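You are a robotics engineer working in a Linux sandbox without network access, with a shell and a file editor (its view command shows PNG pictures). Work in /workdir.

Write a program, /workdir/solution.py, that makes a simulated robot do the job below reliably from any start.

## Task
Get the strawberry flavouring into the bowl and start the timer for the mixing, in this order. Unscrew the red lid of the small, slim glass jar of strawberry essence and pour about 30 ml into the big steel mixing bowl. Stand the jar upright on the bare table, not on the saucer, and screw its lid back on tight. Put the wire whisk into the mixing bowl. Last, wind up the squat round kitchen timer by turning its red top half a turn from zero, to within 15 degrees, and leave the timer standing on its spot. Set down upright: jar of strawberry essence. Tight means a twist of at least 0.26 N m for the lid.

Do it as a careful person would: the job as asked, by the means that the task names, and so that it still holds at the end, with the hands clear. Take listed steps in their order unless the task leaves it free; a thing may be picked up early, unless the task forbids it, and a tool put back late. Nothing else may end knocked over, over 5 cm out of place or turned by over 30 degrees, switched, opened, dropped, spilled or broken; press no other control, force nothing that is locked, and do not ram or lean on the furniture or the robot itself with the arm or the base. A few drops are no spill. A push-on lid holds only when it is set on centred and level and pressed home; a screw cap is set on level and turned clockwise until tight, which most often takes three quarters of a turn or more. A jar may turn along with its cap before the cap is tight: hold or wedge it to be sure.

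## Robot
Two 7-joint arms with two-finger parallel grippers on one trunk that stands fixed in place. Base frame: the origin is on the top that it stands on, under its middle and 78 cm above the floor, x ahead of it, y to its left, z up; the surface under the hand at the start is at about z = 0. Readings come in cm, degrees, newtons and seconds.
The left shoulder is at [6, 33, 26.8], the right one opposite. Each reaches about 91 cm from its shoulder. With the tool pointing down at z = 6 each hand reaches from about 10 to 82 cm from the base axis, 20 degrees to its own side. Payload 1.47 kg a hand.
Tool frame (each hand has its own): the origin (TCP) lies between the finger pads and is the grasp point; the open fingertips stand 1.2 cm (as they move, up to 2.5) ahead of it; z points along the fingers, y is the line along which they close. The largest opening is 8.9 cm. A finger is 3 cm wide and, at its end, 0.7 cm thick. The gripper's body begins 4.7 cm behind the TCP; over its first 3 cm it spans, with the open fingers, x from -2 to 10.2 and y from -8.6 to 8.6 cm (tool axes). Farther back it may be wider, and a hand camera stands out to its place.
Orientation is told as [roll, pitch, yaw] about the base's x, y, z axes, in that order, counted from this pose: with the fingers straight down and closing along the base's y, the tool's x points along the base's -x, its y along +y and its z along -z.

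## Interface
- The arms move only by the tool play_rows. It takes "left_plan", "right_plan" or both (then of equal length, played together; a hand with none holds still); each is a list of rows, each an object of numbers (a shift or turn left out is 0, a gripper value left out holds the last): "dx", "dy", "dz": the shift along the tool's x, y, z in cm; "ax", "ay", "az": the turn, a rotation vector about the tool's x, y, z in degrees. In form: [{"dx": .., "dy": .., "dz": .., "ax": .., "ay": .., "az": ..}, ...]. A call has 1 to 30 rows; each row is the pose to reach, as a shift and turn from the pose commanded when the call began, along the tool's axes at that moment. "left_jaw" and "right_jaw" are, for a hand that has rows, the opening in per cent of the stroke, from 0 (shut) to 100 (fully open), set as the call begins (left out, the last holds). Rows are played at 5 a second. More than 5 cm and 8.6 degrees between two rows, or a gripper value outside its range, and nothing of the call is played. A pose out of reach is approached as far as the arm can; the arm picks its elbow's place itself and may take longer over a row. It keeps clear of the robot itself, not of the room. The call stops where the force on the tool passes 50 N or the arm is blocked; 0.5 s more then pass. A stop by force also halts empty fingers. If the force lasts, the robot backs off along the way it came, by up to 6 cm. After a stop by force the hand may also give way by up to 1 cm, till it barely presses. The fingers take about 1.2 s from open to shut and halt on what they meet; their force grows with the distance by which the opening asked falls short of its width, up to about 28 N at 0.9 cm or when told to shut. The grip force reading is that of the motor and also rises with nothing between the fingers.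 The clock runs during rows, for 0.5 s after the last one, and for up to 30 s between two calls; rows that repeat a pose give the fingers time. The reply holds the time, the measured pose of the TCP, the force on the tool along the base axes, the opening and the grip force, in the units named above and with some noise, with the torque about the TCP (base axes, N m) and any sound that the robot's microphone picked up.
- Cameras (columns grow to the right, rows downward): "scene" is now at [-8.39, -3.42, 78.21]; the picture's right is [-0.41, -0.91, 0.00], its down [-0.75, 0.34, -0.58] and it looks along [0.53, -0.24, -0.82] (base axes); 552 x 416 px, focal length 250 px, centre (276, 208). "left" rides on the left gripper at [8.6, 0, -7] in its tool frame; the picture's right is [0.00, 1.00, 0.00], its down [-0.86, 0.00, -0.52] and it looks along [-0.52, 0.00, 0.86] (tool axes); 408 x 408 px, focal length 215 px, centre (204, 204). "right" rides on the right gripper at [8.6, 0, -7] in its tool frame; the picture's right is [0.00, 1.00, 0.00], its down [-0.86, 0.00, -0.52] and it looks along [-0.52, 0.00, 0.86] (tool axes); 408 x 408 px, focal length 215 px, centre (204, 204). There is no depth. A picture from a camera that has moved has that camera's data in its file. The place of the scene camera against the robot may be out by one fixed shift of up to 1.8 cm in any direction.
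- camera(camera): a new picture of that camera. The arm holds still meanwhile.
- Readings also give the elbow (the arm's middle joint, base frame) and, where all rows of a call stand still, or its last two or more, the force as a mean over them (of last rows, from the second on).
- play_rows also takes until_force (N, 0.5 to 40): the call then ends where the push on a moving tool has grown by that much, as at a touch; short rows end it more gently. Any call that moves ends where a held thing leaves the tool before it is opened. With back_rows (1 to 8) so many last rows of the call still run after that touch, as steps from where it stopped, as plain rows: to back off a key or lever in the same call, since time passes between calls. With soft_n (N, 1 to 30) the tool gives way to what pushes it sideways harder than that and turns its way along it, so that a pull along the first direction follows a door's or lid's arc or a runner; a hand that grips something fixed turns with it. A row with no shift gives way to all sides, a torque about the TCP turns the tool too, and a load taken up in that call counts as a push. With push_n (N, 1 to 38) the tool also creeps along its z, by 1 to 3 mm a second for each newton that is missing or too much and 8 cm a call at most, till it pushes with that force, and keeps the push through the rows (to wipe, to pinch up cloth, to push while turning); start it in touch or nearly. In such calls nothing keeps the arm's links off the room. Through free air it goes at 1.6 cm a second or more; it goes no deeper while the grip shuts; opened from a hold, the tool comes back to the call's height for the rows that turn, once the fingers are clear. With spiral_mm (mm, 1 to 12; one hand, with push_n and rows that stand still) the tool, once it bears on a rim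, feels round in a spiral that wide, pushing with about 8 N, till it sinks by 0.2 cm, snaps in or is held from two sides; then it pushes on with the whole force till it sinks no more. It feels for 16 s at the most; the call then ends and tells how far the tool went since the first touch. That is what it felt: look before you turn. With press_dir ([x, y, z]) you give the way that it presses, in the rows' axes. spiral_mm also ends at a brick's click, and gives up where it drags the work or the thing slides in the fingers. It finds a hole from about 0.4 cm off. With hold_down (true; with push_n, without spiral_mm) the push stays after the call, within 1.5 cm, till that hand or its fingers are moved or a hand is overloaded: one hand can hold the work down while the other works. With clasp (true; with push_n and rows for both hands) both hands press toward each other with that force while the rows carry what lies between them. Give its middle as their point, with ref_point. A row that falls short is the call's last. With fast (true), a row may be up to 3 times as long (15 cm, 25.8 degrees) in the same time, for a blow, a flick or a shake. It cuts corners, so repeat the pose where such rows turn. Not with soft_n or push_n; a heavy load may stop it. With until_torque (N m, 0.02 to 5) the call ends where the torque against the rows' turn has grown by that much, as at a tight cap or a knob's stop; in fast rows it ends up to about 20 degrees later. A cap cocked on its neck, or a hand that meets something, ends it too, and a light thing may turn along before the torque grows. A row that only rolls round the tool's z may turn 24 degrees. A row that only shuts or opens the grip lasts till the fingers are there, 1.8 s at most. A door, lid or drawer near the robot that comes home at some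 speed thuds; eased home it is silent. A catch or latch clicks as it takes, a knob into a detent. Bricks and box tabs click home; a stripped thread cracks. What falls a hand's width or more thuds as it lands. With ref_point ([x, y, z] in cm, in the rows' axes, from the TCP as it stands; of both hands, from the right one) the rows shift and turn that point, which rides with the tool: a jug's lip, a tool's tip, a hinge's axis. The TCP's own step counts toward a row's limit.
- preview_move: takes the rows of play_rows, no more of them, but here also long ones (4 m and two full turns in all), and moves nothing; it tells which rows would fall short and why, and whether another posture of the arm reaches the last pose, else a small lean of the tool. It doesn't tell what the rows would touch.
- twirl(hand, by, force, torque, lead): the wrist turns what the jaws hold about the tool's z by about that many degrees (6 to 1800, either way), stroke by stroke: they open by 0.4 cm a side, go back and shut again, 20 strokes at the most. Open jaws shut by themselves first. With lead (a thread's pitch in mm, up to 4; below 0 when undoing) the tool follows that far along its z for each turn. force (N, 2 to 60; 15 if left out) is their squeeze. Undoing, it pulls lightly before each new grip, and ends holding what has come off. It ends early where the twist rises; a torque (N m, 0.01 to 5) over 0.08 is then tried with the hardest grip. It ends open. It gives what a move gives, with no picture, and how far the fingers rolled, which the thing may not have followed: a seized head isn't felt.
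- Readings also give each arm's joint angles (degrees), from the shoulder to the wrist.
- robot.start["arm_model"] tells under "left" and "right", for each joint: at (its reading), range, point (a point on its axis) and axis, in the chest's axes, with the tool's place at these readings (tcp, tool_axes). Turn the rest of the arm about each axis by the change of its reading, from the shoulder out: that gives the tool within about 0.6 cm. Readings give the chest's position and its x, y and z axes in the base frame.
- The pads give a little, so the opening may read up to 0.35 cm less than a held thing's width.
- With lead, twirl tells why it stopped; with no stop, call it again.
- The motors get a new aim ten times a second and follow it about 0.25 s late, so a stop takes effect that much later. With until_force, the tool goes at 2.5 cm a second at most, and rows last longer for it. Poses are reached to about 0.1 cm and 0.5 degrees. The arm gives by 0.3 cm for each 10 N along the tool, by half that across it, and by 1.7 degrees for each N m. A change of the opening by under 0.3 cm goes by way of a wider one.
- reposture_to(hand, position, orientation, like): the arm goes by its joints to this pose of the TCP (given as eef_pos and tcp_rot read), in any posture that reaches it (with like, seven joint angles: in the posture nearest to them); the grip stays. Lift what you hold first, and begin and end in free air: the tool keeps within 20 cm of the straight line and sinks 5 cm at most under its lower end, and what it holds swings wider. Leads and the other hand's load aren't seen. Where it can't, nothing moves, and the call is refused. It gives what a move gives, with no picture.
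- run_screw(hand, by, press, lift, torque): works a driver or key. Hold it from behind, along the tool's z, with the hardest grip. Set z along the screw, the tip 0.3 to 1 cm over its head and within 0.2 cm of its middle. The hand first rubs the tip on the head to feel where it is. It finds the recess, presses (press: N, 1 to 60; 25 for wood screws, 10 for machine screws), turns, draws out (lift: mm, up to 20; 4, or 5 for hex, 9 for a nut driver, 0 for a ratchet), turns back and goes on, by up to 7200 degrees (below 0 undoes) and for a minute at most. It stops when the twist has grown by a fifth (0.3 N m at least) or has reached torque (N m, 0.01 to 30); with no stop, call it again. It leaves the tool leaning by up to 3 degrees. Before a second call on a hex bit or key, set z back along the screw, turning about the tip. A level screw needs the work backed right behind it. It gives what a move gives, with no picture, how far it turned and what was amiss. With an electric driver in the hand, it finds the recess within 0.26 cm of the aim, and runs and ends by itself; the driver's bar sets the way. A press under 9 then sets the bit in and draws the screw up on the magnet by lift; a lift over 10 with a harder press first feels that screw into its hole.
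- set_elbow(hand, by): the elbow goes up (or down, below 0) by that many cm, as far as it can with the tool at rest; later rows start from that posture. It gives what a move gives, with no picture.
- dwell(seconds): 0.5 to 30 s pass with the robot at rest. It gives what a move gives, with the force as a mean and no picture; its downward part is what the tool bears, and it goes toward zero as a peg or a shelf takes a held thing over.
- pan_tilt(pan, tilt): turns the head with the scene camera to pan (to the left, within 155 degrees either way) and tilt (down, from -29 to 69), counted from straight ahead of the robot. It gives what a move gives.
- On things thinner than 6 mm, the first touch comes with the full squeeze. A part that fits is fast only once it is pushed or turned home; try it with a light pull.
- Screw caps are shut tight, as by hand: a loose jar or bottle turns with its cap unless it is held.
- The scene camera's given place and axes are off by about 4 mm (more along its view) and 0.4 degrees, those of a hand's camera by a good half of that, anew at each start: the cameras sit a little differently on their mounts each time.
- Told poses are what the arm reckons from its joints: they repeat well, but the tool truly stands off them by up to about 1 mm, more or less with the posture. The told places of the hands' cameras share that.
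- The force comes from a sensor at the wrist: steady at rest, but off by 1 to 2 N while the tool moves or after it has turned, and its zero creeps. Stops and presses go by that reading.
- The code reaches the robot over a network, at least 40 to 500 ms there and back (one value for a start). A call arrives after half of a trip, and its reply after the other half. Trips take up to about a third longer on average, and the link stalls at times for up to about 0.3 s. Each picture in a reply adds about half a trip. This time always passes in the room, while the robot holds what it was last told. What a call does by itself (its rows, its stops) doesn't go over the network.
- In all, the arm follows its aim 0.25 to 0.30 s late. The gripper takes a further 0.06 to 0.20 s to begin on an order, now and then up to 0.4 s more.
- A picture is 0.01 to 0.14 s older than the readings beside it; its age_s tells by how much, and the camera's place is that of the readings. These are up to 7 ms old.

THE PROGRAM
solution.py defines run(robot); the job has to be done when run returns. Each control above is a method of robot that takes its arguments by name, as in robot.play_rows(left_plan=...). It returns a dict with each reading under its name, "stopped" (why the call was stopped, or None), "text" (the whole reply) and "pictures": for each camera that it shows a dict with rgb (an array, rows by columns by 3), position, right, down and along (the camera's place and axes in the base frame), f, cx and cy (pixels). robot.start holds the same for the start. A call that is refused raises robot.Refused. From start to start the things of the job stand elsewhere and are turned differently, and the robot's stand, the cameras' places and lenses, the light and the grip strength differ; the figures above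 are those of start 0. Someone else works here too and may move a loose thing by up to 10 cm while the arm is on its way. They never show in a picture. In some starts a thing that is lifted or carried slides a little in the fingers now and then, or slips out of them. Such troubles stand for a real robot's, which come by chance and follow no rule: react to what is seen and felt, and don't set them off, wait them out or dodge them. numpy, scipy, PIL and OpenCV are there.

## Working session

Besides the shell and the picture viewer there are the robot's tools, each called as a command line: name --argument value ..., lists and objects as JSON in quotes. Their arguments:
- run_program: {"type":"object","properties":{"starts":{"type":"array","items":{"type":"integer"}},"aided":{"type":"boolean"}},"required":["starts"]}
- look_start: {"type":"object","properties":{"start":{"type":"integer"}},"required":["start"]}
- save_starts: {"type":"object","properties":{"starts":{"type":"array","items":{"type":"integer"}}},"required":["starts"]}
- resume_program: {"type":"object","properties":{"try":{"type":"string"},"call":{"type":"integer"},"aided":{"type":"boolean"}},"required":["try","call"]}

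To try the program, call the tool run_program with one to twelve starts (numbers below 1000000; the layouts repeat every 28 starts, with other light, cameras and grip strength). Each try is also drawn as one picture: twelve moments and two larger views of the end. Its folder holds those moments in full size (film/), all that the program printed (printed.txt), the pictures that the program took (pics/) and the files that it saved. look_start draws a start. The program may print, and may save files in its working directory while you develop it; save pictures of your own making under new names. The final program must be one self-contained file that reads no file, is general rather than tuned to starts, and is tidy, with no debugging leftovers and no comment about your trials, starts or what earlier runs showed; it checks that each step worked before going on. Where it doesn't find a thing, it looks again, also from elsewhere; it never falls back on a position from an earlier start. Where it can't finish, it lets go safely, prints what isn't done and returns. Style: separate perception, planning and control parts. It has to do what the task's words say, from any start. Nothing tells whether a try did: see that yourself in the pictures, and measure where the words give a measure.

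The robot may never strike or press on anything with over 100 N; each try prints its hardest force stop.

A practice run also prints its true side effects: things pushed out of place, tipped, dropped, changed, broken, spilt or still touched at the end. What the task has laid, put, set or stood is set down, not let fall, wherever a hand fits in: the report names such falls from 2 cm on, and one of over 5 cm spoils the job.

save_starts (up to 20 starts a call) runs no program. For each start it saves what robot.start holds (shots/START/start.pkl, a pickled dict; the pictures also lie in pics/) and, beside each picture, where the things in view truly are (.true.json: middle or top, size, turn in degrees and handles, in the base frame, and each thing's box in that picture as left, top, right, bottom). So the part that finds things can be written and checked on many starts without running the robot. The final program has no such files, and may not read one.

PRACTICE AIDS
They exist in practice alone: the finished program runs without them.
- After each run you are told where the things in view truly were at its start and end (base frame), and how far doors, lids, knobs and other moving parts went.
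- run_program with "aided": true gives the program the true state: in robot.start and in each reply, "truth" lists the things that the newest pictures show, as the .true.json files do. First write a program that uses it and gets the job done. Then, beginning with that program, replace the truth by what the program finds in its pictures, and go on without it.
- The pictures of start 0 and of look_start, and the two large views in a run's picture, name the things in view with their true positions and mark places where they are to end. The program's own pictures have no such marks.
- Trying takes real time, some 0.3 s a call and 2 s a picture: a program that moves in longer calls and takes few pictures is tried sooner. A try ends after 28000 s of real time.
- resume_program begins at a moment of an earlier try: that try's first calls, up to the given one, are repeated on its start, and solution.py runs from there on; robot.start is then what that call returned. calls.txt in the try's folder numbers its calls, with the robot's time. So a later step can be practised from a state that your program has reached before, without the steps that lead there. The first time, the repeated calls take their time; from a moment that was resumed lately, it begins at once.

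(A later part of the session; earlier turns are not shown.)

```bash
cd /workdir; mkdir -p dev; cat > dev/common.py <<'E'
import pickle, json, numpy as np, cv2, glob, os
def load(s):
    st=pickle.load(open(f'/workdir/shots/{s}/start.pkl','rb'))
    th={}
    allth=[]
    for c in ['scene','left','right']:
        j=json.load(open(f'/workdir/shots/{s}/pics/000_{c}.true.json'))
        allth=j['things']
    return st, allth
E
python3 -c "
import sys; sys.path.insert(0,'dev')
from common import *
for s in range(40):
    st,th=load(s)
    print('---',s,'L',st['left_eef_pos'],st['left_tcp_rot'],'R',st['right_eef_pos'],st['right_tcp_rot'],'chest',st['chest position'],st['head pan, tilt'], st['pictures']['scene']['position'], st['pictures']['scene']['f'],st['pictures']['left']['f'])
    for t in th:
        if t['name'] in ('jar of strawberry essence','steel mixing bowl','whisk','dial','work table','saucer'):
            print('   ',{k:v for k,v in t.items() if k not in('box','moves','axis','shut_open','tilt','pivot')})
    print('    others:',[(t['name'],t['centre']) for t in th if t['name'] not in ('jar of strawberry essence','steel mixing bowl','whisk','dial','work table','saucer')])
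" > /tmp/o.txt; head -c 28000 /tmp/o.txt
```

```text
--- 0 L [37.98, 9.53, 41.92] [0.0, -0.1, -0.1] R [32.92, -21.19, 43.37] [0.0, 0.0, 0.0] chest [-0.01, 0.0, 26.79] [-24.2, 54.8] [-8.39 -3.42 78.21] 250.0 214.9
    {'name': 'jar of strawberry essence', 'centre': [30.0, -24.1, 5.6], 'size': [4.3, 4.3, 10.0], 'yaw': -90.0, 'foot_top_z': [0.6, 10.6]}
    {'name': 'steel mixing bowl', 'centre': [54.0, -16.1, 6.3], 'size': [26.0, 25.6, 12.5], 'yaw': -90.0, 'foot_top_z': [0.0, 12.5]}
    {'name': 'work table', 'top': [32.0, 25.0, 0.0], 'size': [146.0, 86.0], 'yaw': -90.0}
    {'name': 'whisk', 'centre': [55.0, 11.1, 2.7], 'size': [28.9, 5.6, 5.3], 'yaw': 0.0, 'foot_top_z': [0.0, 5.3], 'handles': [[47.0, 10.9, 1.4]]}
    {'name': 'dial', 'centre': [13.1, -4.0, 4.8], 'now': 0.0}
    {'name': 'saucer', 'centre': [30.0, -24.1, 1.0], 'size': [15.0, 14.8, 2.0], 'yaw': -90.0, 'foot_top_z': [0.0, 2.0]}
    others: [('lid', [30.0, -24.1, 10.1]), ('lid', [70.5, 16.9, 26.8]), ('rose', [39.8, -36.2, 4.0]), ('leafy cutting', [39.9, -39.3, 4.3]), ('sieve', [36.6, 24.5, 2.7]), ('glass plate', [41.2, 26.3, 1.1])]
--- 1 L [38.31, 8.0, 38.23] [0.0, 0.0, -0.1] R [33.49, -20.32, 37.8] [0.0, 0.0, 0.0] chest [0.0, 0.0, 26.8] [-20.6, 65.4] [-9.62 -2.4  76.8 ] 213.8 214.9
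    {'name': 'jar of strawberry essence', 'centre': [30.5, -18.0, 5.6], 'size': [4.3, 4.3, 10.0], 'yaw': -90.0, 'foot_top_z': [0.6, 10.6]}
    {'name': 'steel mixing bowl', 'centre': [54.5, -10.0, 6.3], 'size': [26.0, 25.6, 12.5], 'yaw': -90.0, 'foot_top_z': [0.0, 12.5]}
    {'name': 'work table', 'top': [37.0, 25.0, 0.0], 'size': [146.0, 86.0], 'yaw': -90.0}
    {'name': 'whisk', 'centre': [55.5, 17.2, 2.7], 'size': [28.9, 5.6, 5.3], 'yaw': 0.0, 'foot_top_z': [0.0, 5.3], 'handles': [[47.5, 17.0, 1.4]]}
    {'name': 'dial', 'centre': [13.2, -15.4, 4.8], 'now': 0.0}
    {'name': 'saucer', 'centre': [30.5, -18.0, 1.0], 'size': [15.0, 14.8, 2.0], 'yaw': -90.0, 'foot_top_z': [0.0, 2.0]}
    others: [('lid', [30.5, -18.0, 10.1]), ('lid', [71.0, 23.0, 26.8]), ('rose', [44.8, -36.2, 4.0]), ('leafy cutting', [44.9, -39.3, 4.3]), ('small glass', [45.0, -37.0, 2.3]), ('kitchen timer', [13.2, -15.4, 1.7]), ('sieve', [37.1, 30.6, 2.7]), ('glass plate', [41.7, 32.4, 1.1]), ('sunflower oil bottle', [71.0, 23.0, 13.7])]
--- 2 L [31.99, 2.46, 38.84] [0.0, 0.0, 0.1] R [29.84, -25.38, 42.8] [0.0, 0.0, 0.0] chest [0.01, 0.0, 26.8] [-31.2, 60.0] [-9.48 -3.94 77.48] 278.1 214.9
    {'name': 'jar of strawberry essence', 'centre': [32.7, -23.0, 5.6], 'size': [4.3, 4.3, 10.0], 'yaw': -90.0, 'foot_top_z': [0.6, 10.6]}
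    {'name': 'steel mixing bowl', 'centre': [56.7, -15.0, 6.3], 'size': [26.0, 25.6, 12.5], 'yaw': -90.0, 'foot_top_z': [0.0, 12.5]}
    {'name': 'work table', 'top': [32.0, 20.0, 0.0], 'size': [146.0, 86.0], 'yaw': -90.0}
    {'name': 'whisk', 'centre': [57.6, 12.2, 2.7], 'size': [28.9, 5.6, 5.3], 'yaw': 0.0, 'foot_top_z': [0.0, 5.3], 'handles': [[49.6, 12.0, 1.4]]}
    {'name': 'dial', 'centre': [29.1, -8.0, 4.8], 'now': 0.0}
    {'name': 'saucer', 'centre': [32.7, -23.0, 1.0], 'size': [15.0, 14.8, 2.0], 'yaw': -90.0, 'foot_top_z': [0.0, 2.0]}
    others: [('lid', [32.7, -23.0, 10.1]), ('kitchen timer', [29.1, -8.0, 1.7]), ('rose', [39.8, -41.2, 4.0]), ('leafy cutting', [39.9, -44.3, 4.3])]
--- 3 L [37.48, 11.36, 37.21] [0.1, 0.0, 0.0] R [35.01, -17.55, 37.43] [0.1, 0.0, 0.0] chest [0.0, 0.01, 26.79] [-25.7, 55.9] [-8.62 -3.55 78.06] 234.0 214.9
    {'name': 'jar of strawberry essence', 'centre': [33.3, -18.0, 5.6], 'size': [4.3, 4.3, 10.0], 'yaw': -90.0, 'foot_top_z': [0.6, 10.6]}
    {'name': 'steel mixing bowl', 'centre': [63.1, -18.3, 6.3], 'size': [26.0, 25.6, 12.5], 'yaw': 1.0, 'foot_top_z': [0.0, 12.5]}
    {'name': 'work table', 'top': [32.0, 25.0, 0.0], 'size': [146.0, 86.0], 'yaw': -90.0}
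    {'name': 'whisk', 'centre': [58.3, 17.2, 2.7], 'size': [28.9, 5.6, 5.3], 'yaw': 0.0, 'foot_top_z': [0.0, 5.3], 'handles': [[50.3, 17.0, 1.4]]}
    {'name': 'dial', 'centre': [18.1, -3.9, 4.8], 'now': 0.0}
    {'name': 'saucer', 'centre': [33.3, -18.0, 1.0], 'size': [15.0, 14.8, 2.0], 'yaw': -90.0, 'foot_top_z': [0.0, 2.0]}
    others: [('lid', [33.3, -18.0, 10.1]), ('rose', [39.8, -36.2, 4.0]), ('leafy cutting', [39.9, -39.3, 4.3]), ('lid', [73.8, 23.0, 26.8]), ('sieve', [40.0, 30.6, 2.7]), ('small glass', [40.0, -37.0, 2.3]), ('kitchen timer', [18.1, -3.9, 1.7]), ('glass plate', [44.6, 32.4, 1.1])]
--- 4 L [38.86, 4.55, 33.63] [0.0, -0.1, -0.1] R [31.86, -22.82, 41.28] [0.1, 0.0, -0.1] chest [-0.01, 0.01, 26.77] [-21.6, 53.6] [-8.1  -3.12 78.39] 273.0 214.9
    {'name': 'jar of strawberry essence', 'centre': [35.0, -26.6, 5.6], 'size': [4.3, 4.3, 10.0], 'yaw': -90.0, 'foot_top_z': [0.6, 10.6]}
    {'name': 'steel mixing bowl', 'centre': [64.3, -19.0, 6.3], 'size': [26.0, 25.6, 12.5], 'yaw': -4.0, 'foot_top_z': [0.0, 12.5]}
    {'name': 'work table', 'top': [37.0, 20.0, 0.0], 'size': [146.0, 86.0], 'yaw': -90.0}
    {'name': 'whisk', 'centre': [60.0, 8.6, 2.7], 'size': [28.9, 5.6, 5.3], 'yaw': 0.0, 'foot_top_z': [0.0, 5.3], 'handles': [[52.0, 8.4, 1.4]]}
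    {'name': 'dial', 'centre': [13.7, -4.1, 4.8], 'now': 0.0}
    {'name': 'saucer', 'centre': [35.0, -26.6, 1.0], 'size': [15.0, 14.8, 2.0], 'yaw': -90.0, 'foot_top_z': [0.0, 2.0]}
    others: [('lid', [35.0, -26.6, 10.1]), ('sieve', [41.6, 22.0, 2.7]), ('glass plate', [46.2, 23.8, 1.1]), ('kitchen timer', [13.7, -4.1, 1.7]), ('rose', [44.8, -41.2, 4.0]), ('leafy cutting', [44.9, -44.3, 4.3]), ('sunflower oil bottle', [75.5, 14.4, 13.7])]
--- 5 L [37.88, 10.0, 40.99] [0.1, 0.1, 0.1] R [32.22, -22.26, 44.71] [0.0, 0.0, 0.0] chest [0.01, 0.0, 26.81] [-26.8, 52.3] [-8.27 -3.91 78.59] 210.2 214.9
    {'name': 'jar of strawberry essence', 'centre': [35.0, -24.3, 5.6], 'size': [4.3, 4.3, 10.0], 'yaw': -90.0, 'foot_top_z': [0.6, 10.6]}
    {'name': 'steel mixing bowl', 'centre': [59.0, -16.3, 6.3], 'size': [26.0, 25.6, 12.5], 'yaw': -90.0, 'foot_top_z': [0.0, 12.5]}
    {'name': 'work table', 'top': [37.0, 25.0, 0.0], 'size': [146.0, 86.0], 'yaw': -90.0}
    {'name': 'whisk', 'centre': [60.0, 11.0, 2.7], 'size': [28.9, 5.6, 5.3], 'yaw': 0.0, 'foot_top_z': [0.0, 5.3], 'handles': [[52.0, 10.8, 1.4]]}
    {'name': 'dial', 'centre': [41.0, -8.6, 4.8], 'now': 0.0}
    {'name': 'saucer', 'centre': [35.0, -24.3, 1.0], 'size': [15.0, 14.8, 2.0], 'yaw': -90.0, 'foot_top_z': [0.0, 2.0]}
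    others: [('lid', [35.0, -24.3, 10.1]), ('lid', [75.5, 16.7, 26.8]), ('sieve', [41.6, 24.3, 2.7]), ('rose', [44.8, -36.2, 4.0]), ('kitchen timer', [41.0, -8.6, 1.7]), ('glass plate', [46.2, 26.1, 1.1]), ('leafy cutting', [44.9, -39.3, 4.3])]
--- 6 L [37.91, 10.0, 46.44] [0.0, 0.0, 0.0] R [32.38, -22.02, 42.86] [0.0, 0.0, 0.0] chest [-0.01, -0.01, 26.81] [-22.1, 58.0] [-8.68 -2.97 77.76] 257.8 214.9
    {'name': 'jar of strawberry essence', 'centre': [35.0, -21.7, 5.6], 'size': [4.3, 4.3, 10.0], 'yaw': -90.0, 'foot_top_z': [0.6, 10.6]}
    {'name': 'steel mixing bowl', 'centre': [69.4, -16.3, 6.3], 'size': [26.0, 25.6, 12.5], 'yaw': 77.0, 'foot_top_z': [0.0, 12.5]}
    {'name': 'work table', 'top': [37.0, 25.0, 0.0], 'size': [146.0, 86.0], 'yaw': -90.0}
    {'name': 'whisk', 'centre': [60.0, 13.6, 2.7], 'size': [28.9, 5.6, 5.3], 'yaw': 0.0, 'foot_top_z': [0.0, 5.3], 'handles': [[52.0, 13.4, 1.4]]}
    {'name': 'dial', 'centre': [18.8, -9.3, 4.8], 'now': 0.0}
    {'name': 'saucer', 'centre': [35.0, -21.7, 1.0], 'size': [15.0, 14.8, 2.0], 'yaw': -90.0, 'foot_top_z': [0.0, 2.0]}
    others: [('lid', [35.0, -21.7, 10.1]), ('rose', [44.8, -36.2, 4.0]), ('leafy cutting', [44.9, -39.3, 4.3]), ('lid', [75.5, 19.3, 26.8])]
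--- 7 L [46.25, 0.37, 38.15] [0.0, 0.0, 0.0] R [29.42, -25.97, 43.87] [-0.1, 0.0, -0.1] chest [0.01, -0.01, 26.81] [-29.8, 60.5] [-9.44 -3.74 77.42] 227.0 214.9
    {'name': 'jar of strawberry essence', 'centre': [30.0, -27.0, 5.6], 'size': [4.3, 4.3, 10.0], 'yaw': -90.0, 'foot_top_z': [0.6, 10.6]}
    {'name': 'steel mixing bowl', 'centre': [65.5, -25.3, 6.3], 'size': [26.0, 25.6, 12.5], 'yaw': -91.0, 'foot_top_z': [0.0, 12.5]}
    {'name': 'work table', 'top': [32.0, 20.0, 0.0], 'size': [146.0, 86.0], 'yaw': -90.0}
    {'name': 'whisk', 'centre': [55.0, 8.2, 2.7], 'size': [28.9, 5.6, 5.3], 'yaw': 0.0, 'foot_top_z': [0.0, 5.3], 'handles': [[47.0, 8.0, 1.4]]}
    {'name': 'dial', 'centre': [9.6, -7.4, 4.8], 'now': 0.0}
    {'name': 'saucer', 'centre': [30.0, -27.0, 1.0], 'size': [15.0, 14.8, 2.0], 'yaw': -90.0, 'foot_top_z': [0.0, 2.0]}
    others: [('lid', [70.5, 14.0, 26.8]), ('lid', [30.0, -27.0, 10.1]), ('sunflower oil bottle', [70.5, 14.0, 13.7]), ('dish of oil', [67.0, 1.0, 2.3]), ('rose', [39.8, -41.2, 4.0]), ('sieve', [36.6, 21.5, 2.7]), ('leafy cutting', [39.9, -44.3, 4.3]), ('glass plate', [41.2, 23.3, 1.1])]
--- 8 L [31.92, 2.75, 40.89] [0.0, 0.0, 0.0] R [34.99, -30.29, 40.73] [-0.1, 0.0, -0.2] chest [0.01, 0.0, 26.79] [-32.9, 48.7] [-8.38 -4.94 79.14] 223.8 214.9
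    {'name': 'jar of strawberry essence', 'centre': [28.5, -23.0, 5.6], 'size': [4.3, 4.3, 10.0], 'yaw': -90.0, 'foot_top_z': [0.6, 10.6]}
    {'name': 'steel mixing bowl', 'centre': [57.2, -18.1, 6.3], 'size': [26.0, 25.6, 12.5], 'yaw': 88.0, 'foot_top_z': [0.0, 12.5]}
    {'name': 'work table', 'top': [27.0, 20.0, 0.0], 'size': [146.0, 86.0], 'yaw': -90.0}
    {'name': 'whisk', 'centre': [53.4, 12.2, 2.7], 'size': [28.9, 5.6, 5.3], 'yaw': 0.0, 'foot_top_z': [0.0, 5.3], 'handles': [[45.4, 12.0, 1.4]]}
    {'name': 'dial', 'centre': [27.4, 1.6, 4.8], 'now': 0.0}
    {'name': 'saucer', 'centre': [28.5, -23.0, 1.0], 'size': [15.0, 14.8, 2.0], 'yaw': -90.0, 'foot_top_z': [0.0, 2.0]}
    others: [('lid', [28.5, -23.0, 10.1]), ('rose', [34.8, -41.2, 4.0]), ('leafy cutting', [34.9, -44.3, 4.3]), ('kitchen timer', [27.4, 1.6, 1.7]), ('small glass', [35.0, -42.0, 2.3]), ('lid', [69.0, 18.0, 26.8])]
--- 9 L [48.39, 8.16, 38.24] [0.0, 0.0, 0.0] R [28.6, -26.75, 41.74] [0.0, 0.0, 0.1] chest [-0.0, 0.0, 26.8] [-22.3, 64.0] [-9.48 -2.67 76.98] 222.9 214.9
    {'name': 'jar of strawberry essence', 'centre': [27.6, -23.0, 5.6], 'size': [4.3, 4.3, 10.0], 'yaw': -90.0, 'foot_top_z': [0.6, 10.6]}
    {'name': 'steel mixing bowl', 'centre': [53.5, -18.5, 6.3], 'size': [26.0, 25.6, 12.5], 'yaw': -176.0, 'foot_top_z': [0.0, 12.5]}
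    {'name': 'whisk', 'centre': [52.6, 12.2, 2.7], 'size': [28.9, 5.6, 5.3], 'yaw': 0.0, 'foot_top_z': [0.0, 5.3], 'handles': [[44.6, 12.0, 1.4]]}
    {'name': 'dial', 'centre': [10.1, -17.2, 4.8], 'now': 0.0}
    {'name': 'saucer', 'centre': [27.6, -23.0, 1.0], 'size': [15.0, 14.8, 2.0], 'yaw': -90.0, 'foot_top_z': [0.0, 2.0]}
    others: [('lid', [68.1, 18.0, 26.8]), ('lid', [27.6, -23.0, 10.1]), ('sunflower oil bottle', [68.1, 18.0, 13.7]), ('rose', [34.8, -41.2, 4.0]), ('dish of oil', [64.6, 5.0, 2.3]), ('leafy cutting', [34.9, -44.3, 4.3]), ('lid', [69.1, 30.0, 9.5]), ('sieve', [34.3, 25.6, 2.7]), ('glass plate', [38.9, 27.4, 1.1]), ('small glass', [35.0, -42.0, 2.3])]
--- 10 L [38.62, 6.78, 42.65] [-0.1, -0.1, 0.0] R [32.82, -21.38, 43.51] [0.0, 0.0, 0.0] chest [-0.01, -0.0, 26.81] [-25.6, 51.3] [-8.08 -3.8  78.74] 252.2 214.9
    {'name': 'jar of strawberry essence', 'centre': [35.0, -22.5, 5.6], 'size': [4.3, 4.3, 10.0], 'yaw': -90.0, 'foot_top_z': [0.6, 10.6]}
    {'name': 'steel mixing bowl', 'centre': [59.0, -14.5, 6.3], 'size': [26.0, 25.6, 12.5], 'yaw': -90.0, 'foot_top_z': [0.0, 12.5]}
    {'name': 'work table', 'top': [37.0, 25.0, 0.0], 'size': [146.0, 86.0], 'yaw': -90.0}
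    {'name': 'whisk', 'centre': [60.0, 12.7, 2.7], 'size': [28.9, 5.6, 5.3], 'yaw': 0.0, 'foot_top_z': [0.0, 5.3], 'handles': [[52.0, 12.5, 1.4]]}
    {'name': 'dial', 'centre': [35.6, -2.8, 4.8], 'now': 0.0}
    {'name': 'saucer', 'centre': [35.0, -22.5, 1.0], 'size': [15.0, 14.8, 2.0], 'yaw': -90.0, 'foot_top_z': [0.0, 2.0]}
    others: [('lid', [35.0, -22.5, 10.1]), ('lid', [75.5, 18.5, 26.8]), ('kitchen timer', [35.6, -2.8, 1.7]), ('rose', [44.8, -36.2, 4.0]), ('leafy cutting', [44.9, -39.3, 4.3])]
--- 11 L [38.71, 5.81, 33.61] [0.0, 0.0, 0.0] R [30.75, -24.18, 44.43] [0.0, 0.0, 0.1] chest [0.02, 0.01, 26.8] [-34.9, 52.5] [-8.92 -4.94 78.56] 210.9 214.9
    {'name': 'jar of strawberry essence', 'centre': [25.6, -23.0, 5.6], 'size': [4.3, 4.3, 10.0], 'yaw': -90.0, 'foot_top_z': [0.6, 10.6]}
    {'name': 'steel mixing bowl', 'centre': [58.6, -21.4, 6.3], 'size': [26.0, 25.6, 12.5], 'yaw': -76.0, 'foot_top_z': [0.0, 12.5]}
    {'name': 'work table', 'top': [32.0, 20.0, 0.0], 'size': [146.0, 86.0], 'yaw': -90.0}
    {'name': 'whisk', 'centre': [50.5, 12.2, 2.7], 'size': [28.9, 5.6, 5.3], 'yaw': 0.0, 'foot_top_z': [0.0, 5.3], 'handles': [[42.5, 12.0, 1.4]]}
    {'name': 'dial', 'centre': [21.7, 0.7, 4.8], 'now': 0.0}
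    {'name': 'saucer', 'centre': [25.6, -23.0, 1.0], 'size': [15.0, 14.8, 2.0], 'yaw': -90.0, 'foot_top_z': [0.0, 2.0]}
    others: [('lid', [66.1, 18.0, 26.8]), ('lid', [25.6, -23.0, 10.1]), ('kitchen timer', [21.7, 0.7, 1.7]), ('sunflower oil bottle', [66.1, 18.0, 13.7]), ('sieve', [32.2, 25.6, 2.7]), ('glass plate', [36.8, 27.4, 1.1]), ('dish of oil', [62.6, 5.0, 2.3]), ('rose', [39.8, -41.2, 4.0]), ('lid', [67.1, 30.0, 9.5]), ('leafy cutting', [39.9, -44.3, 4.3])]
--- 12 L [39.12, -1.31, 42.91] [0.0, 0.0, -0.1] R [29.24, -26.04, 41.81] [0.0, 0.0, 0.0] chest [0.01, 0.01, 26.79] [-33.5, 58.4] [-9.45 -4.33 77.7 ] 228.6 214.9
    {'name': 'jar of strawberry essence', 'centre': [30.0, -27.4, 5.6], 'size': [4.3, 4.3, 10.0], 'yaw': -90.0, 'foot_top_z': [0.6, 10.6]}
    {'name': 'steel mixing bowl', 'centre': [54.1, -21.6, 6.3], 'size': [26.0, 25.6, 12.5], 'yaw': -87.0, 'foot_top_z': [0.0, 12.5]}
    {'name': 'work table', 'top': [32.0, 20.0, 0.0], 'size': [146.0, 86.0], 'yaw': -90.0}
    {'name': 'whisk', 'centre': [55.0, 7.8, 2.7], 'size': [28.9, 5.6, 5.3], 'yaw': 0.0, 'foot_top_z': [0.0, 5.3], 'handles': [[47.0, 7.6, 1.4]]}
    {'name': 'dial', 'centre': [24.3, -9.4, 4.8], 'now': 0.0}
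    {'name': 'saucer', 'centre': [30.0, -27.4, 1.0], 'size': [15.0, 14.8, 2.0], 'yaw': -90.0, 'foot_top_z': [0.0, 2.0]}
    others: [('lid', [30.0, -27.4, 10.1]), ('lid', [70.5, 13.6, 26.8]), ('rose', [39.8, -41.2, 4.0]), ('leafy cutting', [39.9, -44.3, 4.3]), ('kitchen timer', [24.3, -9.4, 1.7]), ('small glass', [40.0, -42.0, 2.3])]
--- 13 L [38.39, 7.83, 39.59] [0.0, 0.0, 0.0] R [40.58, -27.9, 35.85] [0.2, 0.2, -0.1] chest [-0.01, -0.0, 26.8] [-29.2, 48.5] [-8.04 -4.44 79.18] 209.7 214.9
    {'name': 'jar of strawberry essence', 'centre': [38.5, -23.0, 5.6], 'size': [4.3, 4.3, 10.0], 'yaw': -90.0, 'foot_top_z': [0.6, 10.6]}
    {'name': 'steel mixing bowl', 'centre': [68.0, -21.2, 6.3], 'size': [26.0, 25.6, 12.5], 'yaw': 0.0, 'foot_top_z': [0.0, 12.5]}
    {'name': 'work table', 'top': [37.0, 20.0, 0.0], 'size': [146.0, 86.0], 'yaw': -90.0}
    {'name': 'whisk', 'centre': [63.4, 12.2, 2.7], 'size': [28.9, 5.6, 5.3], 'yaw': 0.0, 'foot_top_z': [0.0, 5.3], 'handles': [[55.4, 12.0, 1.4]]}
    {'name': 'dial', 'centre': [26.4, -0.4, 4.8], 'now': 0.0}
    {'name': 'saucer', 'centre': [38.5, -23.0, 1.0], 'size': [15.0, 14.8, 2.0], 'yaw': -90.0, 'foot_top_z': [0.0, 2.0]}
    others: [('lid', [38.5, -23.0, 10.1]), ('rose', [44.8, -41.2, 4.0]), ('leafy cutting', [44.9, -44.3, 4.3]), ('small glass', [45.0, -42.0, 2.3]), ('kitchen timer', [26.4, -0.4, 1.7]), ('sieve', [45.1, 25.6, 2.7]), ('lid', [79.0, 18.0, 26.8])]
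--- 14 L [39.0, 3.29, 33.59] [0.0, 0.0, 0.0] R [34.64, -30.73, 37.84] [0.1, 0.0, -0.1] chest [0.01, -0.0, 26.78] [-31.7, 55.4] [-8.98 -4.34 78.12] 271.6 214.9
    {'name': 'jar of strawberry essence', 'centre': [30.0, -25.9, 5.6], 'size': [4.3, 4.3, 10.0], 'yaw': -90.0, 'foot_top_z': [0.6, 10.6]}
    {'name': 'steel mixing bowl', 'centre': [54.0, -17.9, 6.3], 'size': [26.0, 25.6, 12.5], 'yaw': -90.0, 'foot_top_z': [0.0, 12.5]}
    {'name': 'work table', 'top': [32.0, 20.0, 0.0], 'size': [146.0, 86.0], 'yaw': -90.0}
    {'name': 'whisk', 'centre': [55.0, 9.3, 2.7], 'size': [28.9, 5.6, 5.3], 'yaw': 0.0, 'foot_top_z': [0.0, 5.3], 'handles': [[47.0, 9.1, 1.4]]}
    {'name': 'dial', 'centre': [35.4, -6.0, 4.8], 'now': 0.0}
    {'name': 'saucer', 'centre': [30.0, -25.9, 1.0], 'size': [15.0, 14.8, 2.0], 'yaw': -90.0, 'foot_top_z': [0.0, 2.0]}
    others: [('lid', [30.0, -25.9, 10.1]), ('kitchen timer', [35.4, -6.0, 1.7]), ('lid', [70.5, 15.1, 26.8]), ('rose', [39.8, -41.2, 4.0]), ('leafy cutting', [39.9, -44.3, 4.3]), ('sieve', [36.6, 22.7, 2.7]), ('small glass', [40.0, -42.0, 2.3]), ('glass plate', [41.2, 24.5, 1.1]), ('sunflower oil bottle', [70.5, 15.1, 13.7]), ('dish of oil', [67.0, 2.1, 2.3])]
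--- 15 L [46.26, -0.5, 35.9] [0.0, 0.1, 0.0] R [37.3, -39.0, 38.49] [-0.1, 0.1, -0.1] chest [0.01, -0.02, 26.8] [-21.7, 55.5] [-8.34 -3.04 78.11] 208.4 214.9
    {'name': 'jar of strawberry essence', 'centre': [30.0, -27.6, 5.6], 'size': [4.3, 4.3, 10.0], 'yaw': -90.0, 'foot_top_z': [0.6, 10.6]}
    {'name': 'steel mixing bowl', 'centre': [55.4, -21.4, 6.3], 'size': [26.0, 25.6, 12.5], 'yaw': -173.0, 'foot_top_z': [0.0, 12.5]}
    {'name': 'work table', 'top': [32.0, 20.0, 0.0], 'size': [146.0, 86.0], 'yaw': -90.0}
    {'name': 'whisk', 'centre': [55.0, 7.7, 2.7], 'size': [28.9, 5.6, 5.3], 'yaw': 0.0, 'foot_top_z': [0.0, 5.3], 'handles': [[47.0, 7.5, 1.4]]}
    {'name': 'dial', 'centre': [21.1, -6.2, 4.8], 'now': 0.0}
    {'name': 'saucer', 'centre': [30.0, -27.6, 1.0], 'size': [15.0, 14.8, 2.0], 'yaw': -90.0, 'foot_top_z': [0.0, 2.0]}
    others: [('lid', [70.5, 13.4, 26.8]), ('lid', [30.0, -27.6, 10.1]), ('rose', [39.8, -41.2, 4.0]), ('leafy cutting', [39.9, -44.3, 4.3]), ('small glass', [40.0, -42.0, 2.3]), ('sunflower oil bottle', [70.5, 13.4, 13.7]), ('dish of oil', [67.0, 0.4, 2.3]), ('sieve', [36.6, 21.0, 2.7]), ('glass plate', [41.2, 22.8, 1.1]), ('kitchen timer', [21.1, -6.2, 1.7])]
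--- 16 L [46.22, 2.88, 36.4] [0.0, 0.0, 0.0] R [31.92, -22.81, 43.46] [0.0, 0.0, -0.1] chest [-0.01, 0.0, 26.79] [-29.0, 60.4] [-9.37 -3.67 77.44] 277.3 214.9
    {'name': 'jar of strawberry essence', 'centre': [30.0, -26.6, 5.6], 'size': [4.3, 4.3, 10.0], 'yaw': -90.0, 'foot_top_z': [0.6, 10.6]}
    {'name': 'steel mixing bowl', 'centre': [54.0, -18.6, 6.3], 'size': [26.0, 25.6, 12.5], 'yaw': -90.0, 'foot_top_z': [0.0, 12.5]}
    {'name': 'work table', 'top': [32.0, 20.0, 0.0], 'size': [146.0, 86.0], 'yaw': -90.0}
    {'name': 'whisk', 'centre': [55.0, 8.6, 2.7], 'size': [28.9, 5.6, 5.3], 'yaw': 0.0, 'foot_top_z': [0.0, 5.3], 'handles': [[47.0, 8.4, 1.4]]}
    {'name': 'dial', 'centre': [35.4, -12.7, 4.8], 'now': 0.0}
    {'name': 'saucer', 'centre': [30.0, -26.6, 1.0], 'size': [15.0, 14.8, 2.0], 'yaw': -90.0, 'foot_top_z': [0.0, 2.0]}
    others: [('lid', [70.5, 14.4, 26.8]), ('lid', [30.0, -26.6, 10.1]), ('sunflower oil bottle', [70.5, 14.4, 13.7]), ('kitchen timer', [35.4, -12.7, 1.7]), ('sieve', [36.6, 22.0, 2.7]), ('dish of oil', [67.0, 1.4, 2.3]), ('glass plate', [41.2, 23.8, 1.1]), ('rose', [39.8, -41.2, 4.0]), ('lid', [71.5, 26.4, 9.5]), ('leafy cutting', [39.9, -44.3, 4.3])]
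--- 17 L [31.65, 4.84, 37.22] [0.0, 0.0, -0.1] R [32.19, -22.24, 40.43] [-0.1, 0.0, 0.0] chest [-0.0, 0.02, 26.81] [-26.1, 61.5] [-9.35 -3.26 77.29] 216.4 214.9
    {'name': 'jar of strawberry essence', 'centre': [27.3, -23.0, 5.6], 'size': [4.3, 4.3, 10.0], 'yaw': -90.0, 'foot_top_z': [0.6, 10.6]}
    {'name': 'steel mixing bowl', 'centre': [63.5, -17.7, 6.3], 'size': [26.0, 25.6, 12.5], 'yaw': 101.0, 'foot_top_z': [0.0, 12.5]}
    {'name': 'work table', 'top': [32.0, 20.0, 0.0], 'size': [146.0, 86.0], 'yaw': -90.0}
    {'name': 'whisk', 'centre': [52.3, 12.2, 2.7], 'size': [28.9, 5.6, 5.3], 'yaw': 0.0, 'foot_top_z': [0.0, 5.3], 'handles': [[44.3, 12.0, 1.4]]}
    {'name': 'dial', 'centre': [26.9, -3.5, 4.8], 'now': 0.0}
    {'name': 'saucer', 'centre': [27.3, -23.0, 1.0], 'size': [15.0, 14.8, 2.0], 'yaw': -90.0, 'foot_top_z': [0.0, 2.0]}
    others: [('lid', [27.3, -23.0, 10.1]), ('kitchen timer', [26.9, -3.5, 1.7]), ('lid', [67.8, 18.0, 26.8]), ('rose', [39.8, -41.2, 4.0]), ('sieve', [34.0, 25.6, 2.7]), ('leafy cutting', [39.9, -44.3, 4.3]), ('glass plate', [38.6, 27.4, 1.1]), ('small glass', [40.0, -42.0, 2.3])]
--- 18 L [38.19, 8.6, 42.15] [0.0, 0.0, 0.0] R [33.81, -19.74, 41.57] [0.0, -0.1, 0.0] chest [-0.03, -0.0, 26.78] [-16.9, 59.8] [-8.67 -2.24 77.52] 268.5 214.9
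    {'name': 'jar of strawberry essence', 'centre': [35.0, -23.7, 5.6], 'size': [4.3, 4.3, 10.0], 'yaw': -90.0, 'foot_top_z': [0.6, 10.6]}
    {'name': 'steel mixing bowl', 'centre': [58.9, -16.6, 6.3], 'size': [26.0, 25.6, 12.5], 'yaw': -85.0, 'foot_top_z': [0.0, 12.5]}
    {'name': 'work table', 'top': [37.0, 25.0, 0.0], 'size': [146.0, 86.0], 'yaw': -90.0}
    {'name': 'whisk', 'centre': [60.0, 11.5, 2.7], 'size': [28.9, 5.6, 5.3], 'yaw': 0.0, 'foot_top_z': [0.0, 5.3], 'handles': [[52.0, 11.3, 1.4]]}
    {'name': 'dial', 'centre': [37.9, -5.2, 4.8], 'now': 0.0}
    {'name': 'saucer', 'centre': [35.0, -23.7, 1.0], 'size': [15.0, 14.8, 2.0], 'yaw': -90.0, 'foot_top_z': [0.0, 2.0]}
    others: [('lid', [35.0, -23.7, 10.1]), ('rose', [44.8, -36.2, 4.0]), ('lid', [75.5, 17.3, 26.8]), ('leafy cutting', [44.9, -39.3, 4.3]), ('kitchen timer', [37.9, -5.2, 1.7]), ('sieve', [41.6, 24.8, 2.7]), ('small glass', [45.0, -37.0, 2.3])]
--- 19 L [38.8, 5.25, 33.6] [0.0, 0.0, 0.0] R [29.74, -25.56, 46.26] [0.0, -0.1, -0.1] chest [-0.01, -0.01, 26.81] [-31.3, 57.2] [-9.15 -4.16 77.87] 250.1 214.9
    {'name': 'jar of strawberry essence', 'centre': [26.8, -23.0, 5.6], 'size': [4.3, 4.3, 10.0], 'yaw': -90.0, 'foot_top_z': [0.6, 10.6]}
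    {'name': 'steel mixing bowl', 'centre': [60.9, -22.2, 6.3], 'size': [26.0, 25.6, 12.5], 'yaw': -89.0, 'foot_top_z': [0.0, 12.5]}
    {'name': 'work table', 'top': [32.0, 20.0, 0.0], 'size': [146.0, 86.0], 'yaw': -90.0}
    {'name': 'whisk', 'centre': [51.7, 12.2, 2.7], 'size': [28.9, 5.6, 5.3], 'yaw': 0.0, 'foot_top_z': [0.0, 5.3], 'handles': [[43.7, 12.0, 1.4]]}
    {'name': 'dial', 'centre': [7.6, -19.2, 4.8], 'now': 0.0}
    others: [('lid', [67.3, 18.0, 26.8]), ('lid', [26.8, -23.0, 10.1]), ('sieve', [33.4, 25.6, 2.7]), ('sunflower oil bottle', [67.3, 18.0, 13.7]), ('glass plate', [38.0, 27.4, 1.1]), ('dish of oil', [63.8, 5.0, 2.3]), ('rose', [39.8, -41.2, 4.0])]
--- 20 L [37.16, 12.38, 44.27] [0.0, 0.1, 0.2] R [43.45, -23.83, 39.03] [0.0, 0.0, 0.0] chest [0.01, -0.01, 26.8] [-18.7, 49.8] [-7.51 -2.87 78.97] 208.4 214.9
    {'name': 'jar of strawberry essence', 'centre': [35.0, -14.8, 5.6], 'size': [4.3, 4.3, 10.0], 'yaw': -90.0, 'foot_top_z': [0.6, 10.6]}
    {'name': 'steel mixing bowl', 'centre': [70.8, -7.1, 6.3], 'size': [26.0, 25.6, 12.5], 'yaw': -83.0, 'foot_top_z': [0.0, 12.5]}
    {'name': 'work table', 'top': [37.0, 25.0, 0.0], 'size': [146.0, 86.0], 'yaw': -90.0}
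    {'name': 'whisk', 'centre': [60.0, 20.4, 2.7], 'size': [28.9, 5.6, 5.3], 'yaw': 0.0, 'foot_top_z': [0.0, 5.3], 'handles': [[52.0, 20.2, 1.4]]}
    {'name': 'dial', 'centre': [42.7, 10.9, 4.8], 'now': 0.0}
    {'name': 'saucer', 'centre': [35.0, -14.8, 1.0], 'size': [15.0, 14.8, 2.0], 'yaw': -90.0, 'foot_top_z': [0.0, 2.0]}
    others: [('lid', [35.0, -14.8, 10.1]), ('rose', [44.8, -36.2, 4.0]), ('leafy cutting', [44.9, -39.3, 4.3]), ('small glass', [45.0, -37.0, 2.3]), ('kitchen timer', [42.7, 10.9, 1.7]), ('lid', [75.5, 26.2, 26.8])]
--- 21 L [36.06, 15.24, 42.78] [0.0, 0.0, 0.0] R [33.33, -20.53, 42.78] [0.0, 0.0, 0.0] chest [0.01, -0.0, 26.8] [-12.9, 54.4] [-7.81 -1.88 78.28] 226.0 214.9
    {'name': 'jar of strawberry essence', 'centre': [35.0, -15.6, 5.6], 'size': [4.3, 4.3, 10.0], 'yaw': -90.0, 'foot_top_z': [0.6, 10.6]}
    {'name': 'steel mixing bowl', 'centre': [69.3, -12.0, 6.3], 'size': [26.0, 25.6, 12.5], 'yaw': 29.0, 'foot_top_z': [0.0, 12.5]}
    {'name': 'work table', 'top': [37.0, 25.0, 0.0], 'size': [146.0, 86.0], 'yaw': -90.0}
    {'name': 'whisk', 'centre': [60.0, 19.6, 2.7], 'size': [28.9, 5.6, 5.3], 'yaw': 0.0, 'foot_top_z': [0.0, 5.3], 'handles': [[52.0, 19.4, 1.4]]}
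    {'name': 'dial', 'centre': [26.4, 2.4, 4.8], 'now': 0.0}
    {'name': 'saucer', 'centre': [35.0, -15.6, 1.0], 'size': [15.0, 14.8, 2.0], 'yaw': -90.0, 'foot_top_z': [0.0, 2.0]}
    others: [('lid', [35.0, -15.6, 10.1]), ('rose', [44.8, -36.2, 4.0]), ('leafy cutting', [44.9, -39.3, 4.3]), ('lid', [75.5, 25.4, 26.8]), ('kitchen timer', [26.4, 2.4, 1.7])]
--- 22 L [38.89, 4.92, 33.64] [0.0, 0.0, 0.0] R [29.77, -25.48, 42.01] [0.0, 0.0, 0.0] chest [-0.02, -0.0, 26.81] [-22.9, 55.7] [-8.42 -3.19 78.09] 241.0 214.9
    {'name': 'jar of strawberry essence', 'centre': [35.0, -24.6, 5.6], 'size': [4.3, 4.3, 10.0], 'yaw': -90.0, 'foot_top_z': [0.6, 10.6]}
    {'name': 'steel mixing bowl', 'centre': [59.0, -16.6, 6.3], 'size': [26.0, 25.6, 12.5], 'yaw': -90.0, 'foot_top_z': [0.0, 12.5]}
    {'name': 'work table', 'top': [37.0, 25.0, 0.0], 'size': [146.0, 86.0], 'yaw': -90.0}
    {'name': 'whisk', 'centre': [60.0, 10.6, 2.7], 'size': [28.9, 5.6, 5.3], 'yaw': 0.0, 'foot_top_z': [0.0, 5.3], 'handles': [[52.0, 10.4, 1.4]]}
    {'name': 'dial', 'centre': [18.7, -13.0, 4.8], 'now': 0.0}
    {'name': 'saucer', 'centre': [35.0, -24.6, 1.0], 'size': [15.0, 14.8, 2.0], 'yaw': -90.0, 'foot_top_z': [0.0, 2.0]}
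    others: [('lid', [35.0, -24.6, 10.1]), ('sieve', [41.6, 24.0, 2.7]), ('glass plate', [46.2, 25.8, 1.1]), ('rose', [44.8, -36.2, 4.0]), ('kitchen timer', [18.7, -13.0, 1.7]), ('leafy cutting', [44.9, -39.3, 4.3]), ('sunflower oil bottle', [75.5, 16.4, 13.7]), ('small glass', [45.0, -37.0, 2.3])]
--- 23 L [37.43, 11.55, 39.41] [0.0, 0.0, 0.0] R [34.12, -19.28, 42.84] [0.0, 0.0, -0.1] chest [-0.0, -0.01, 26.79] [-17.7, 57.6] [-8.41 -2.42 77.82] 213.5 214.9
    {'name': 'jar of strawberry essence', 'centre': [30.0, -18.0, 5.6], 'size': [4.3, 4.3, 10.0], 'yaw': -90.0, 'foot_top_z': [0.6, 10.6]}
    {'name': 'steel mixing bowl', 'centre': [56.3, -13.3, 6.3], 'size': [26.0, 25.6, 12.5], 'yaw': -7.0, 'foot_top_z': [0.0, 12.5]}
    {'name': 'work table', 'top': [37.0, 25.0, 0.0], 'size': [146.0, 86.0], 'yaw': -90.0}
    {'name': 'whisk', 'centre': [54.9, 17.2, 2.7], 'size': [28.9, 5.6, 5.3], 'yaw': 0.0, 'foot_top_z': [0.0, 5.3], 'handles': [[46.9, 17.0, 1.4]]}
    {'name': 'dial', 'centre': [10.6, 11.0, 4.8], 'now': 0.0}
    {'name': 'saucer', 'centre': [30.0, -18.0, 1.0], 'size': [15.0, 14.8, 2.0], 'yaw': -90.0, 'foot_top_z': [0.0, 2.0]}
    others: [('lid', [30.0, -18.0, 10.1]), ('lid', [70.5, 23.0, 26.8]), ('rose', [44.8, -36.2, 4.0]), ('sieve', [36.6, 30.6, 2.7]), ('leafy cutting', [44.9, -39.3, 4.3]), ('glass plate', [41.2, 32.4, 1.1]), ('sunflower oil bottle', [70.5, 23.0, 13.7])]
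--- 24 L [52.02, 8.68, 37.57] [0.0, 0.0, 0.0] R [40.54, -28.0, 38.66] [0.1, 0.0, 0.0] chest [-0.0, -0.0, 26.8] [-32.4, 47.8] [-8.24 -4.92 79.29] 236.3 214.9
    {'name': 'jar of strawberry essence', 'centre': [26.1, -23.0, 5.6], 'size': [4.3, 4.3, 10.0], 'yaw': -90.0, 'foot_top_z': [0.6, 10.6]}
    {'name': 'steel mixing bowl', 'centre': [61.2, -20.6, 6.3], 'size': [26.0, 25.6, 12.5], 'yaw': -90.0, 'foot_top_z': [0.0, 12.5]}
    {'name': 'work table', 'top': [32.0, 20.0, 0.0], 'size': [146.0, 86.0], 'yaw': -90.0}
    {'name': 'whisk', 'centre': [51.1, 12.2, 2.7], 'size': [28.9, 5.6, 5.3], 'yaw': 0.0, 'foot_top_z': [0.0, 5.3], 'handles': [[43.1, 12.0, 1.4]]}
    {'name': 'dial', 'centre': [41.2, -12.2, 4.8], 'now': 0.0}
    {'name': 'saucer', 'centre': [26.1, -23.0, 1.0], 'size': [15.0, 14.8, 2.0], 'yaw': -90.0, 'foot_top_z': [0.0, 2.0]}
    others: [('lid', [66.6, 18.0, 26.8]), ('sunflower oil bottle', [66.6, 18.0, 13.7]), ('lid', [26.1, -23.0, 10.1]), ('rose', [39.8, -41.2, 4.0]), ('leafy cutting', [39.9, -44.3, 4.3]), ('dish of oil', [63.1, 5.0, 2.3]), ('lid', [67.6, 30.0, 9.5]), ('small glass', [40.0, -42.0, 2.3]), ('kitchen timer', [41.2, -12.2, 1.7]), ('salt jar', [67.6, 30.0, 5.0])]
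--- 25 L [37.69, 10.57, 43.01] [0.1, 0.0, 0.0] R [33.71, -20.02, 45.03] [0.0, 0.0, -0.1] chest [-0.0, 0.01, 26.79] [-24.6, 60.0] [-9.07 -3.18 77.49] 210.2 214.9
    {'name': 'jar of strawberry essence', 'centre': [28.2, -18.0, 5.6], 'size': [4.3, 4.3, 10.0], 'yaw': -90.0, 'foot_top_z': [0.6, 10.6]}
    {'name': 'steel mixing bowl', 'centre': [56
```

```bash
cd /workdir; python3 -c "
import sys; sys.path.insert(0,'dev')
from common import *
for s in range(40):
    st,th=load(s)
    d={t['name']:t for t in th}
    g=lambda n:(d[n]['centre'][:2] if n in d else None)
    print(s,'jar',g('jar of strawberry essence'),'bowl',g('steel mixing bowl'),'whisk',g('whisk'),'dial',g('dial'),'sieve',g('sieve'),'table',d.get('work table',{}).get('top'))
for t in load(1)[1]: print(t)
ims=[]
for s in range(12):
    st,th=load(s)
    ims.append(st['pictures']['scene']['rgb'])
m=np.vstack([np.hstack(ims[i*3:i*3+3]) for i in range(4)])
cv2.imwrite('/tmp/m.png',m[...,::-1])
"
```

```text
0 jar [30.0, -24.1] bowl [54.0, -16.1] whisk [55.0, 11.1] dial [13.1, -4.0] sieve [36.6, 24.5] table [32.0, 25.0, 0.0]
1 jar [30.5, -18.0] bowl [54.5, -10.0] whisk [55.5, 17.2] dial [13.2, -15.4] sieve [37.1, 30.6] table [37.0, 25.0, 0.0]
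2 jar [32.7, -23.0] bowl [56.7, -15.0] whisk [57.6, 12.2] dial [29.1, -8.0] sieve None table [32.0, 20.0, 0.0]
3 jar [33.3, -18.0] bowl [63.1, -18.3] whisk [58.3, 17.2] dial [18.1, -3.9] sieve [40.0, 30.6] table [32.0, 25.0, 0.0]
4 jar [35.0, -26.6] bowl [64.3, -19.0] whisk [60.0, 8.6] dial [13.7, -4.1] sieve [41.6, 22.0] table [37.0, 20.0, 0.0]
5 jar [35.0, -24.3] bowl [59.0, -16.3] whisk [60.0, 11.0] dial [41.0, -8.6] sieve [41.6, 24.3] table [37.0, 25.0, 0.0]
6 jar [35.0, -21.7] bowl [69.4, -16.3] whisk [60.0, 13.6] dial [18.8, -9.3] sieve None table [37.0, 25.0, 0.0]
7 jar [30.0, -27.0] bowl [65.5, -25.3] whisk [55.0, 8.2] dial [9.6, -7.4] sieve [36.6, 21.5] table [32.0, 20.0, 0.0]
8 jar [28.5, -23.0] bowl [57.2, -18.1] whisk [53.4, 12.2] dial [27.4, 1.6] sieve None table [27.0, 20.0, 0.0]
9 jar [27.6, -23.0] bowl [53.5, -18.5] whisk [52.6, 12.2] dial [10.1, -17.2] sieve [34.3, 25.6] table None
10 jar [35.0, -22.5] bowl [59.0, -14.5] whisk [60.0, 12.7] dial [35.6, -2.8] sieve None table [37.0, 25.0, 0.0]
11 jar [25.6, -23.0] bowl [58.6, -21.4] whisk [50.5, 12.2] dial [21.7, 0.7] sieve [32.2, 25.6] table [32.0, 20.0, 0.0]
12 jar [30.0, -27.4] bowl [54.1, -21.6] whisk [55.0, 7.8] dial [24.3, -9.4] sieve None table [32.0, 20.0, 0.0]
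13 jar [38.5, -23.0] bowl [68.0, -21.2] whisk [63.4, 12.2] dial [26.4, -0.4] sieve [45.1, 25.6] table [37.0, 20.0, 0.0]
14 jar [30.0, -25.9] bowl [54.0, -17.9] whisk [55.0, 9.3] dial [35.4, -6.0] sieve [36.6, 22.7] table [32.0, 20.0, 0.0]
15 jar [30.0, -27.6] bowl [55.4, -21.4] whisk [55.0, 7.7] dial [21.1, -6.2] sieve [36.6, 21.0] table [32.0, 20.0, 0.0]
16 jar [30.0, -26.6] bowl [54.0, -18.6] whisk [55.0, 8.6] dial [35.4, -12.7] sieve [36.6, 22.0] table [32.0, 20.0, 0.0]
17 jar [27.3, -23.0] bowl [63.5, -17.7] whisk [52.3, 12.2] dial [26.9, -3.5] sieve [34.0, 25.6] table [32.0, 20.0, 0.0]
18 jar [35.0, -23.7] bowl [58.9, -16.6] whisk [60.0, 11.5] dial [37.9, -5.2] sieve [41.6, 24.8] table [37.0, 25.0, 0.0]
19 jar [26.8, -23.0] bowl [60.9, -22.2] whisk [51.7, 12.2] dial [7.6, -19.2] sieve [33.4, 25.6] table [32.0, 20.0, 0.0]
20 jar [35.0, -14.8] bowl [70.8, -7.1] whisk [60.0, 20.4] dial [42.7, 10.9] sieve None table [37.0, 25.0, 0.0]
21 jar [35.0, -15.6] bowl [69.3, -12.0] whisk [60.0, 19.6] dial [26.4, 2.4] sieve None table [37.0, 25.0, 0.0]
22 jar [35.0, -24.6] bowl [59.0, -16.6] whisk [60.0, 10.6] dial [18.7, -13.0] sieve [41.6, 24.0] table [37.0, 25.0, 0.0]
23 jar [30.0, -18.0] bowl [56.3, -13.3] whisk [54.9, 17.2] dial [10.6, 11.0] sieve [36.6, 30.6] table [37.0, 25.0, 0.0]
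24 jar [26.1, -23.0] bowl [61.2, -20.6] whisk [51.1, 12.2] dial [41.2, -12.2] sieve None table [32.0, 20.0, 0.0]
25 jar [28.2, -18.0] bowl [56.2, -11.4] whisk [53.2, 17.2] dial [11.2, -6.0] sieve None table [27.0, 25.0, 0.0]
26 jar [35.0, -23.2] bowl [61.2, -16.3] whisk [60.0, 12.1] dial [32.2, -10.1] sieve None table [37.0, 25.0, 0.0]
27 jar [35.0, -23.0] bowl [62.9, -17.5] whisk [60.0, 12.3] dial [22.8, 0.8] sieve None table [37.0, 25.0, 0.0]
28 jar [30.0, -24.1] bowl [54.0, -16.1] whisk [55.0, 11.1] dial [13.1, -4.0] sieve [36.6, 24.5] table [32.0, 25.0, 0.0]
29 jar [30.5, -18.0] bowl [54.5, -10.0] whisk [55.5, 17.2] dial [13.2, -15.4] sieve None table [37.0, 25.0, 0.0]
30 jar [32.7, -23.0] bowl [56.7, -15.0] whisk [57.6, 12.2] dial [29.1, -8.0] sieve [39.3, 25.6] table [32.0, 20.0, 0.0]
31 jar [33.3, -18.0] bowl [63.1, -18.3] whisk [58.3, 17.2] dial [18.1, -3.9] sieve [40.0, 30.6] table [32.0, 25.0, 0.0]
32 jar [35.0, -26.6] bowl [64.3, -19.0] whisk [60.0, 8.6] dial [13.7, -4.1] sieve None table [37.0, 20.0, 0.0]
33 jar [35.0, -24.3] bowl [59.0, -16.3] whisk [60.0, 11.0] dial [41.0, -8.6] sieve [41.6, 24.3] table [37.0, 25.0, 0.0]
34 jar [35.0, -21.7] bowl [69.4, -16.3] whisk [60.0, 13.6] dial [18.8, -9.3] sieve [41.6, 26.9] table [37.0, 25.0, 0.0]
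35 jar [30.0, -27.0] bowl [65.5, -25.3] whisk [55.0, 8.2] dial [9.6, -7.4] sieve None table [32.0, 20.0, 0.0]
36 jar [28.5, -23.0] bowl [57.2, -18.1] whisk [53.4, 12.2] dial [27.4, 1.6] sieve [35.1, 25.6] table [27.0, 20.0, 0.0]
37 jar [27.6, -23.0] bowl [53.5, -18.5] whisk [52.6, 12.2] dial [10.1, -17.2] sieve None table [27.0, 20.0, 0.0]
38 jar [35.0, -22.5] bowl [59.0, -14.5] whisk [60.0, 12.7] dial [35.6, -2.8] sieve [41.6, 26.0] table [37.0, 25.0, 0.0]
39 jar [25.6, -23.0] bowl [58.6, -21.4] whisk [50.5, 12.2] dial [21.7, 0.7] sieve [32.2, 25.6] table [32.0, 20.0, 0.0]
{'name': 'jar of strawberry essence', 'centre': [30.5, -18.0, 5.6], 'size': [4.3, 4.3, 10.0], 'yaw': -90.0, 'tilt': 0, 'foot_top_z': [0.6, 10.6], 'box': [203, 95, 230, 119]}
{'name': 'steel mixing bowl', 'centre': [54.5, -10.0, 6.3], 'size': [26.0, 25.6, 12.5], 'yaw': -90.0, 'tilt': 0, 'foot_top_z': [0.0, 12.5], 'box': [190, 182, 322, 288]}
{'name': 'work table', 'top': [37.0, 25.0, 0.0], 'size': [146.0, 86.0], 'yaw': -90.0}
{'name': 'whisk', 'centre': [55.5, 17.2, 2.7], 'size': [28.9, 5.6, 5.3], 'yaw': 0.0, 'tilt': 0, 'foot_top_z': [0.0, 5.3], 'handles': [[47.5, 17.0, 1.4]], 'box': [333, 160, 380, 264]}
{'name': 'dial', 'centre': [13.2, -15.4, 4.8], 'moves': 'turns', 'axis': [0.0, 0.0, -1.0], 'pivot': [13.2, -15.4, 3.9], 'now': 0.0, 'shut_open': [0.0, 355.0], 'box': [228, 0, 244, 3]}
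{'name': 'lid', 'centre': [30.5, -18.0, 10.1], 'size': [3.9, 3.9, 1.8], 'yaw': -90.0, 'tilt': 0, 'foot_top_z': [9.2, 11.0], 'box': [204, 101, 230, 130]}
{'name': 'saucer', 'centre': [30.5, -18.0, 1.0], 'size': [15.0, 14.8, 2.0], 'yaw': -90.0, 'tilt': 0, 'foot_top_z': [0.0, 2.0], 'box': [174, 60, 256, 149]}
{'name': 'lid', 'centre': [71.0, 23.0, 26.8], 'size': [3.7, 3.7, 1.8], 'yaw': -90.0, 'tilt': 0, 'foot_top_z': [25.9, 27.7]}
{'name': 'rose', 'centre': [44.8, -36.2, 4.0], 'size': [5.3, 5.2, 6.8], 'yaw': -90.0, 'tilt': 2, 'foot_top_z': [0.5, 7.5], 'box': [109, 174, 140, 200]}
{'name': 'leafy cutting', 'centre': [44.9, -39.3, 4.3], 'size': [10.0, 18.6, 7.6], 'yaw': -90.0, 'tilt': 1, 'foot_top_z': [0.4, 8.2], 'box': [85, 141, 138, 225]}
{'name': 'small glass', 'centre': [45.0, -37.0, 2.3], 'size': [6.8, 6.8, 4.6], 'yaw': -90.0, 'tilt': 0, 'foot_top_z': [0.0, 4.6], 'box': [107, 164, 143, 193]}
{'name': 'kitchen timer', 'centre': [13.2, -15.4, 1.7], 'size': [6.2, 6.2, 3.4], 'yaw': -49.0, 'tilt': 0, 'foot_top_z': [0.0, 3.5], 'box': [219, 0, 248, 8]}
{'name': 'sieve', 'centre': [37.1, 30.6, 2.7], 'size': [35.8, 19.7, 4.5], 'yaw': -146.0, 'tilt': 0, 'foot_top_z': [0.4, 5.0], 'handles': [[26.4, 23.2, 4.6]]}
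{'name': 'glass plate', 'centre': [41.7, 32.4, 1.1], 'size': [20.8, 20.8, 2.1], 'yaw': -90.0, 'tilt': 0, 'foot_top_z': [0.0, 2.1], 'box': [397, 156, 408, 202]}
{'name': 'sunflower oil bottle', 'centre': [71.0, 23.0, 13.7], 'size': [8.0, 8.0, 27.3], 'yaw': -90.0, 'tilt': 0, 'foot_top_z': [0.0, 27.3], 'box': [338, 249, 408, 345]}
```

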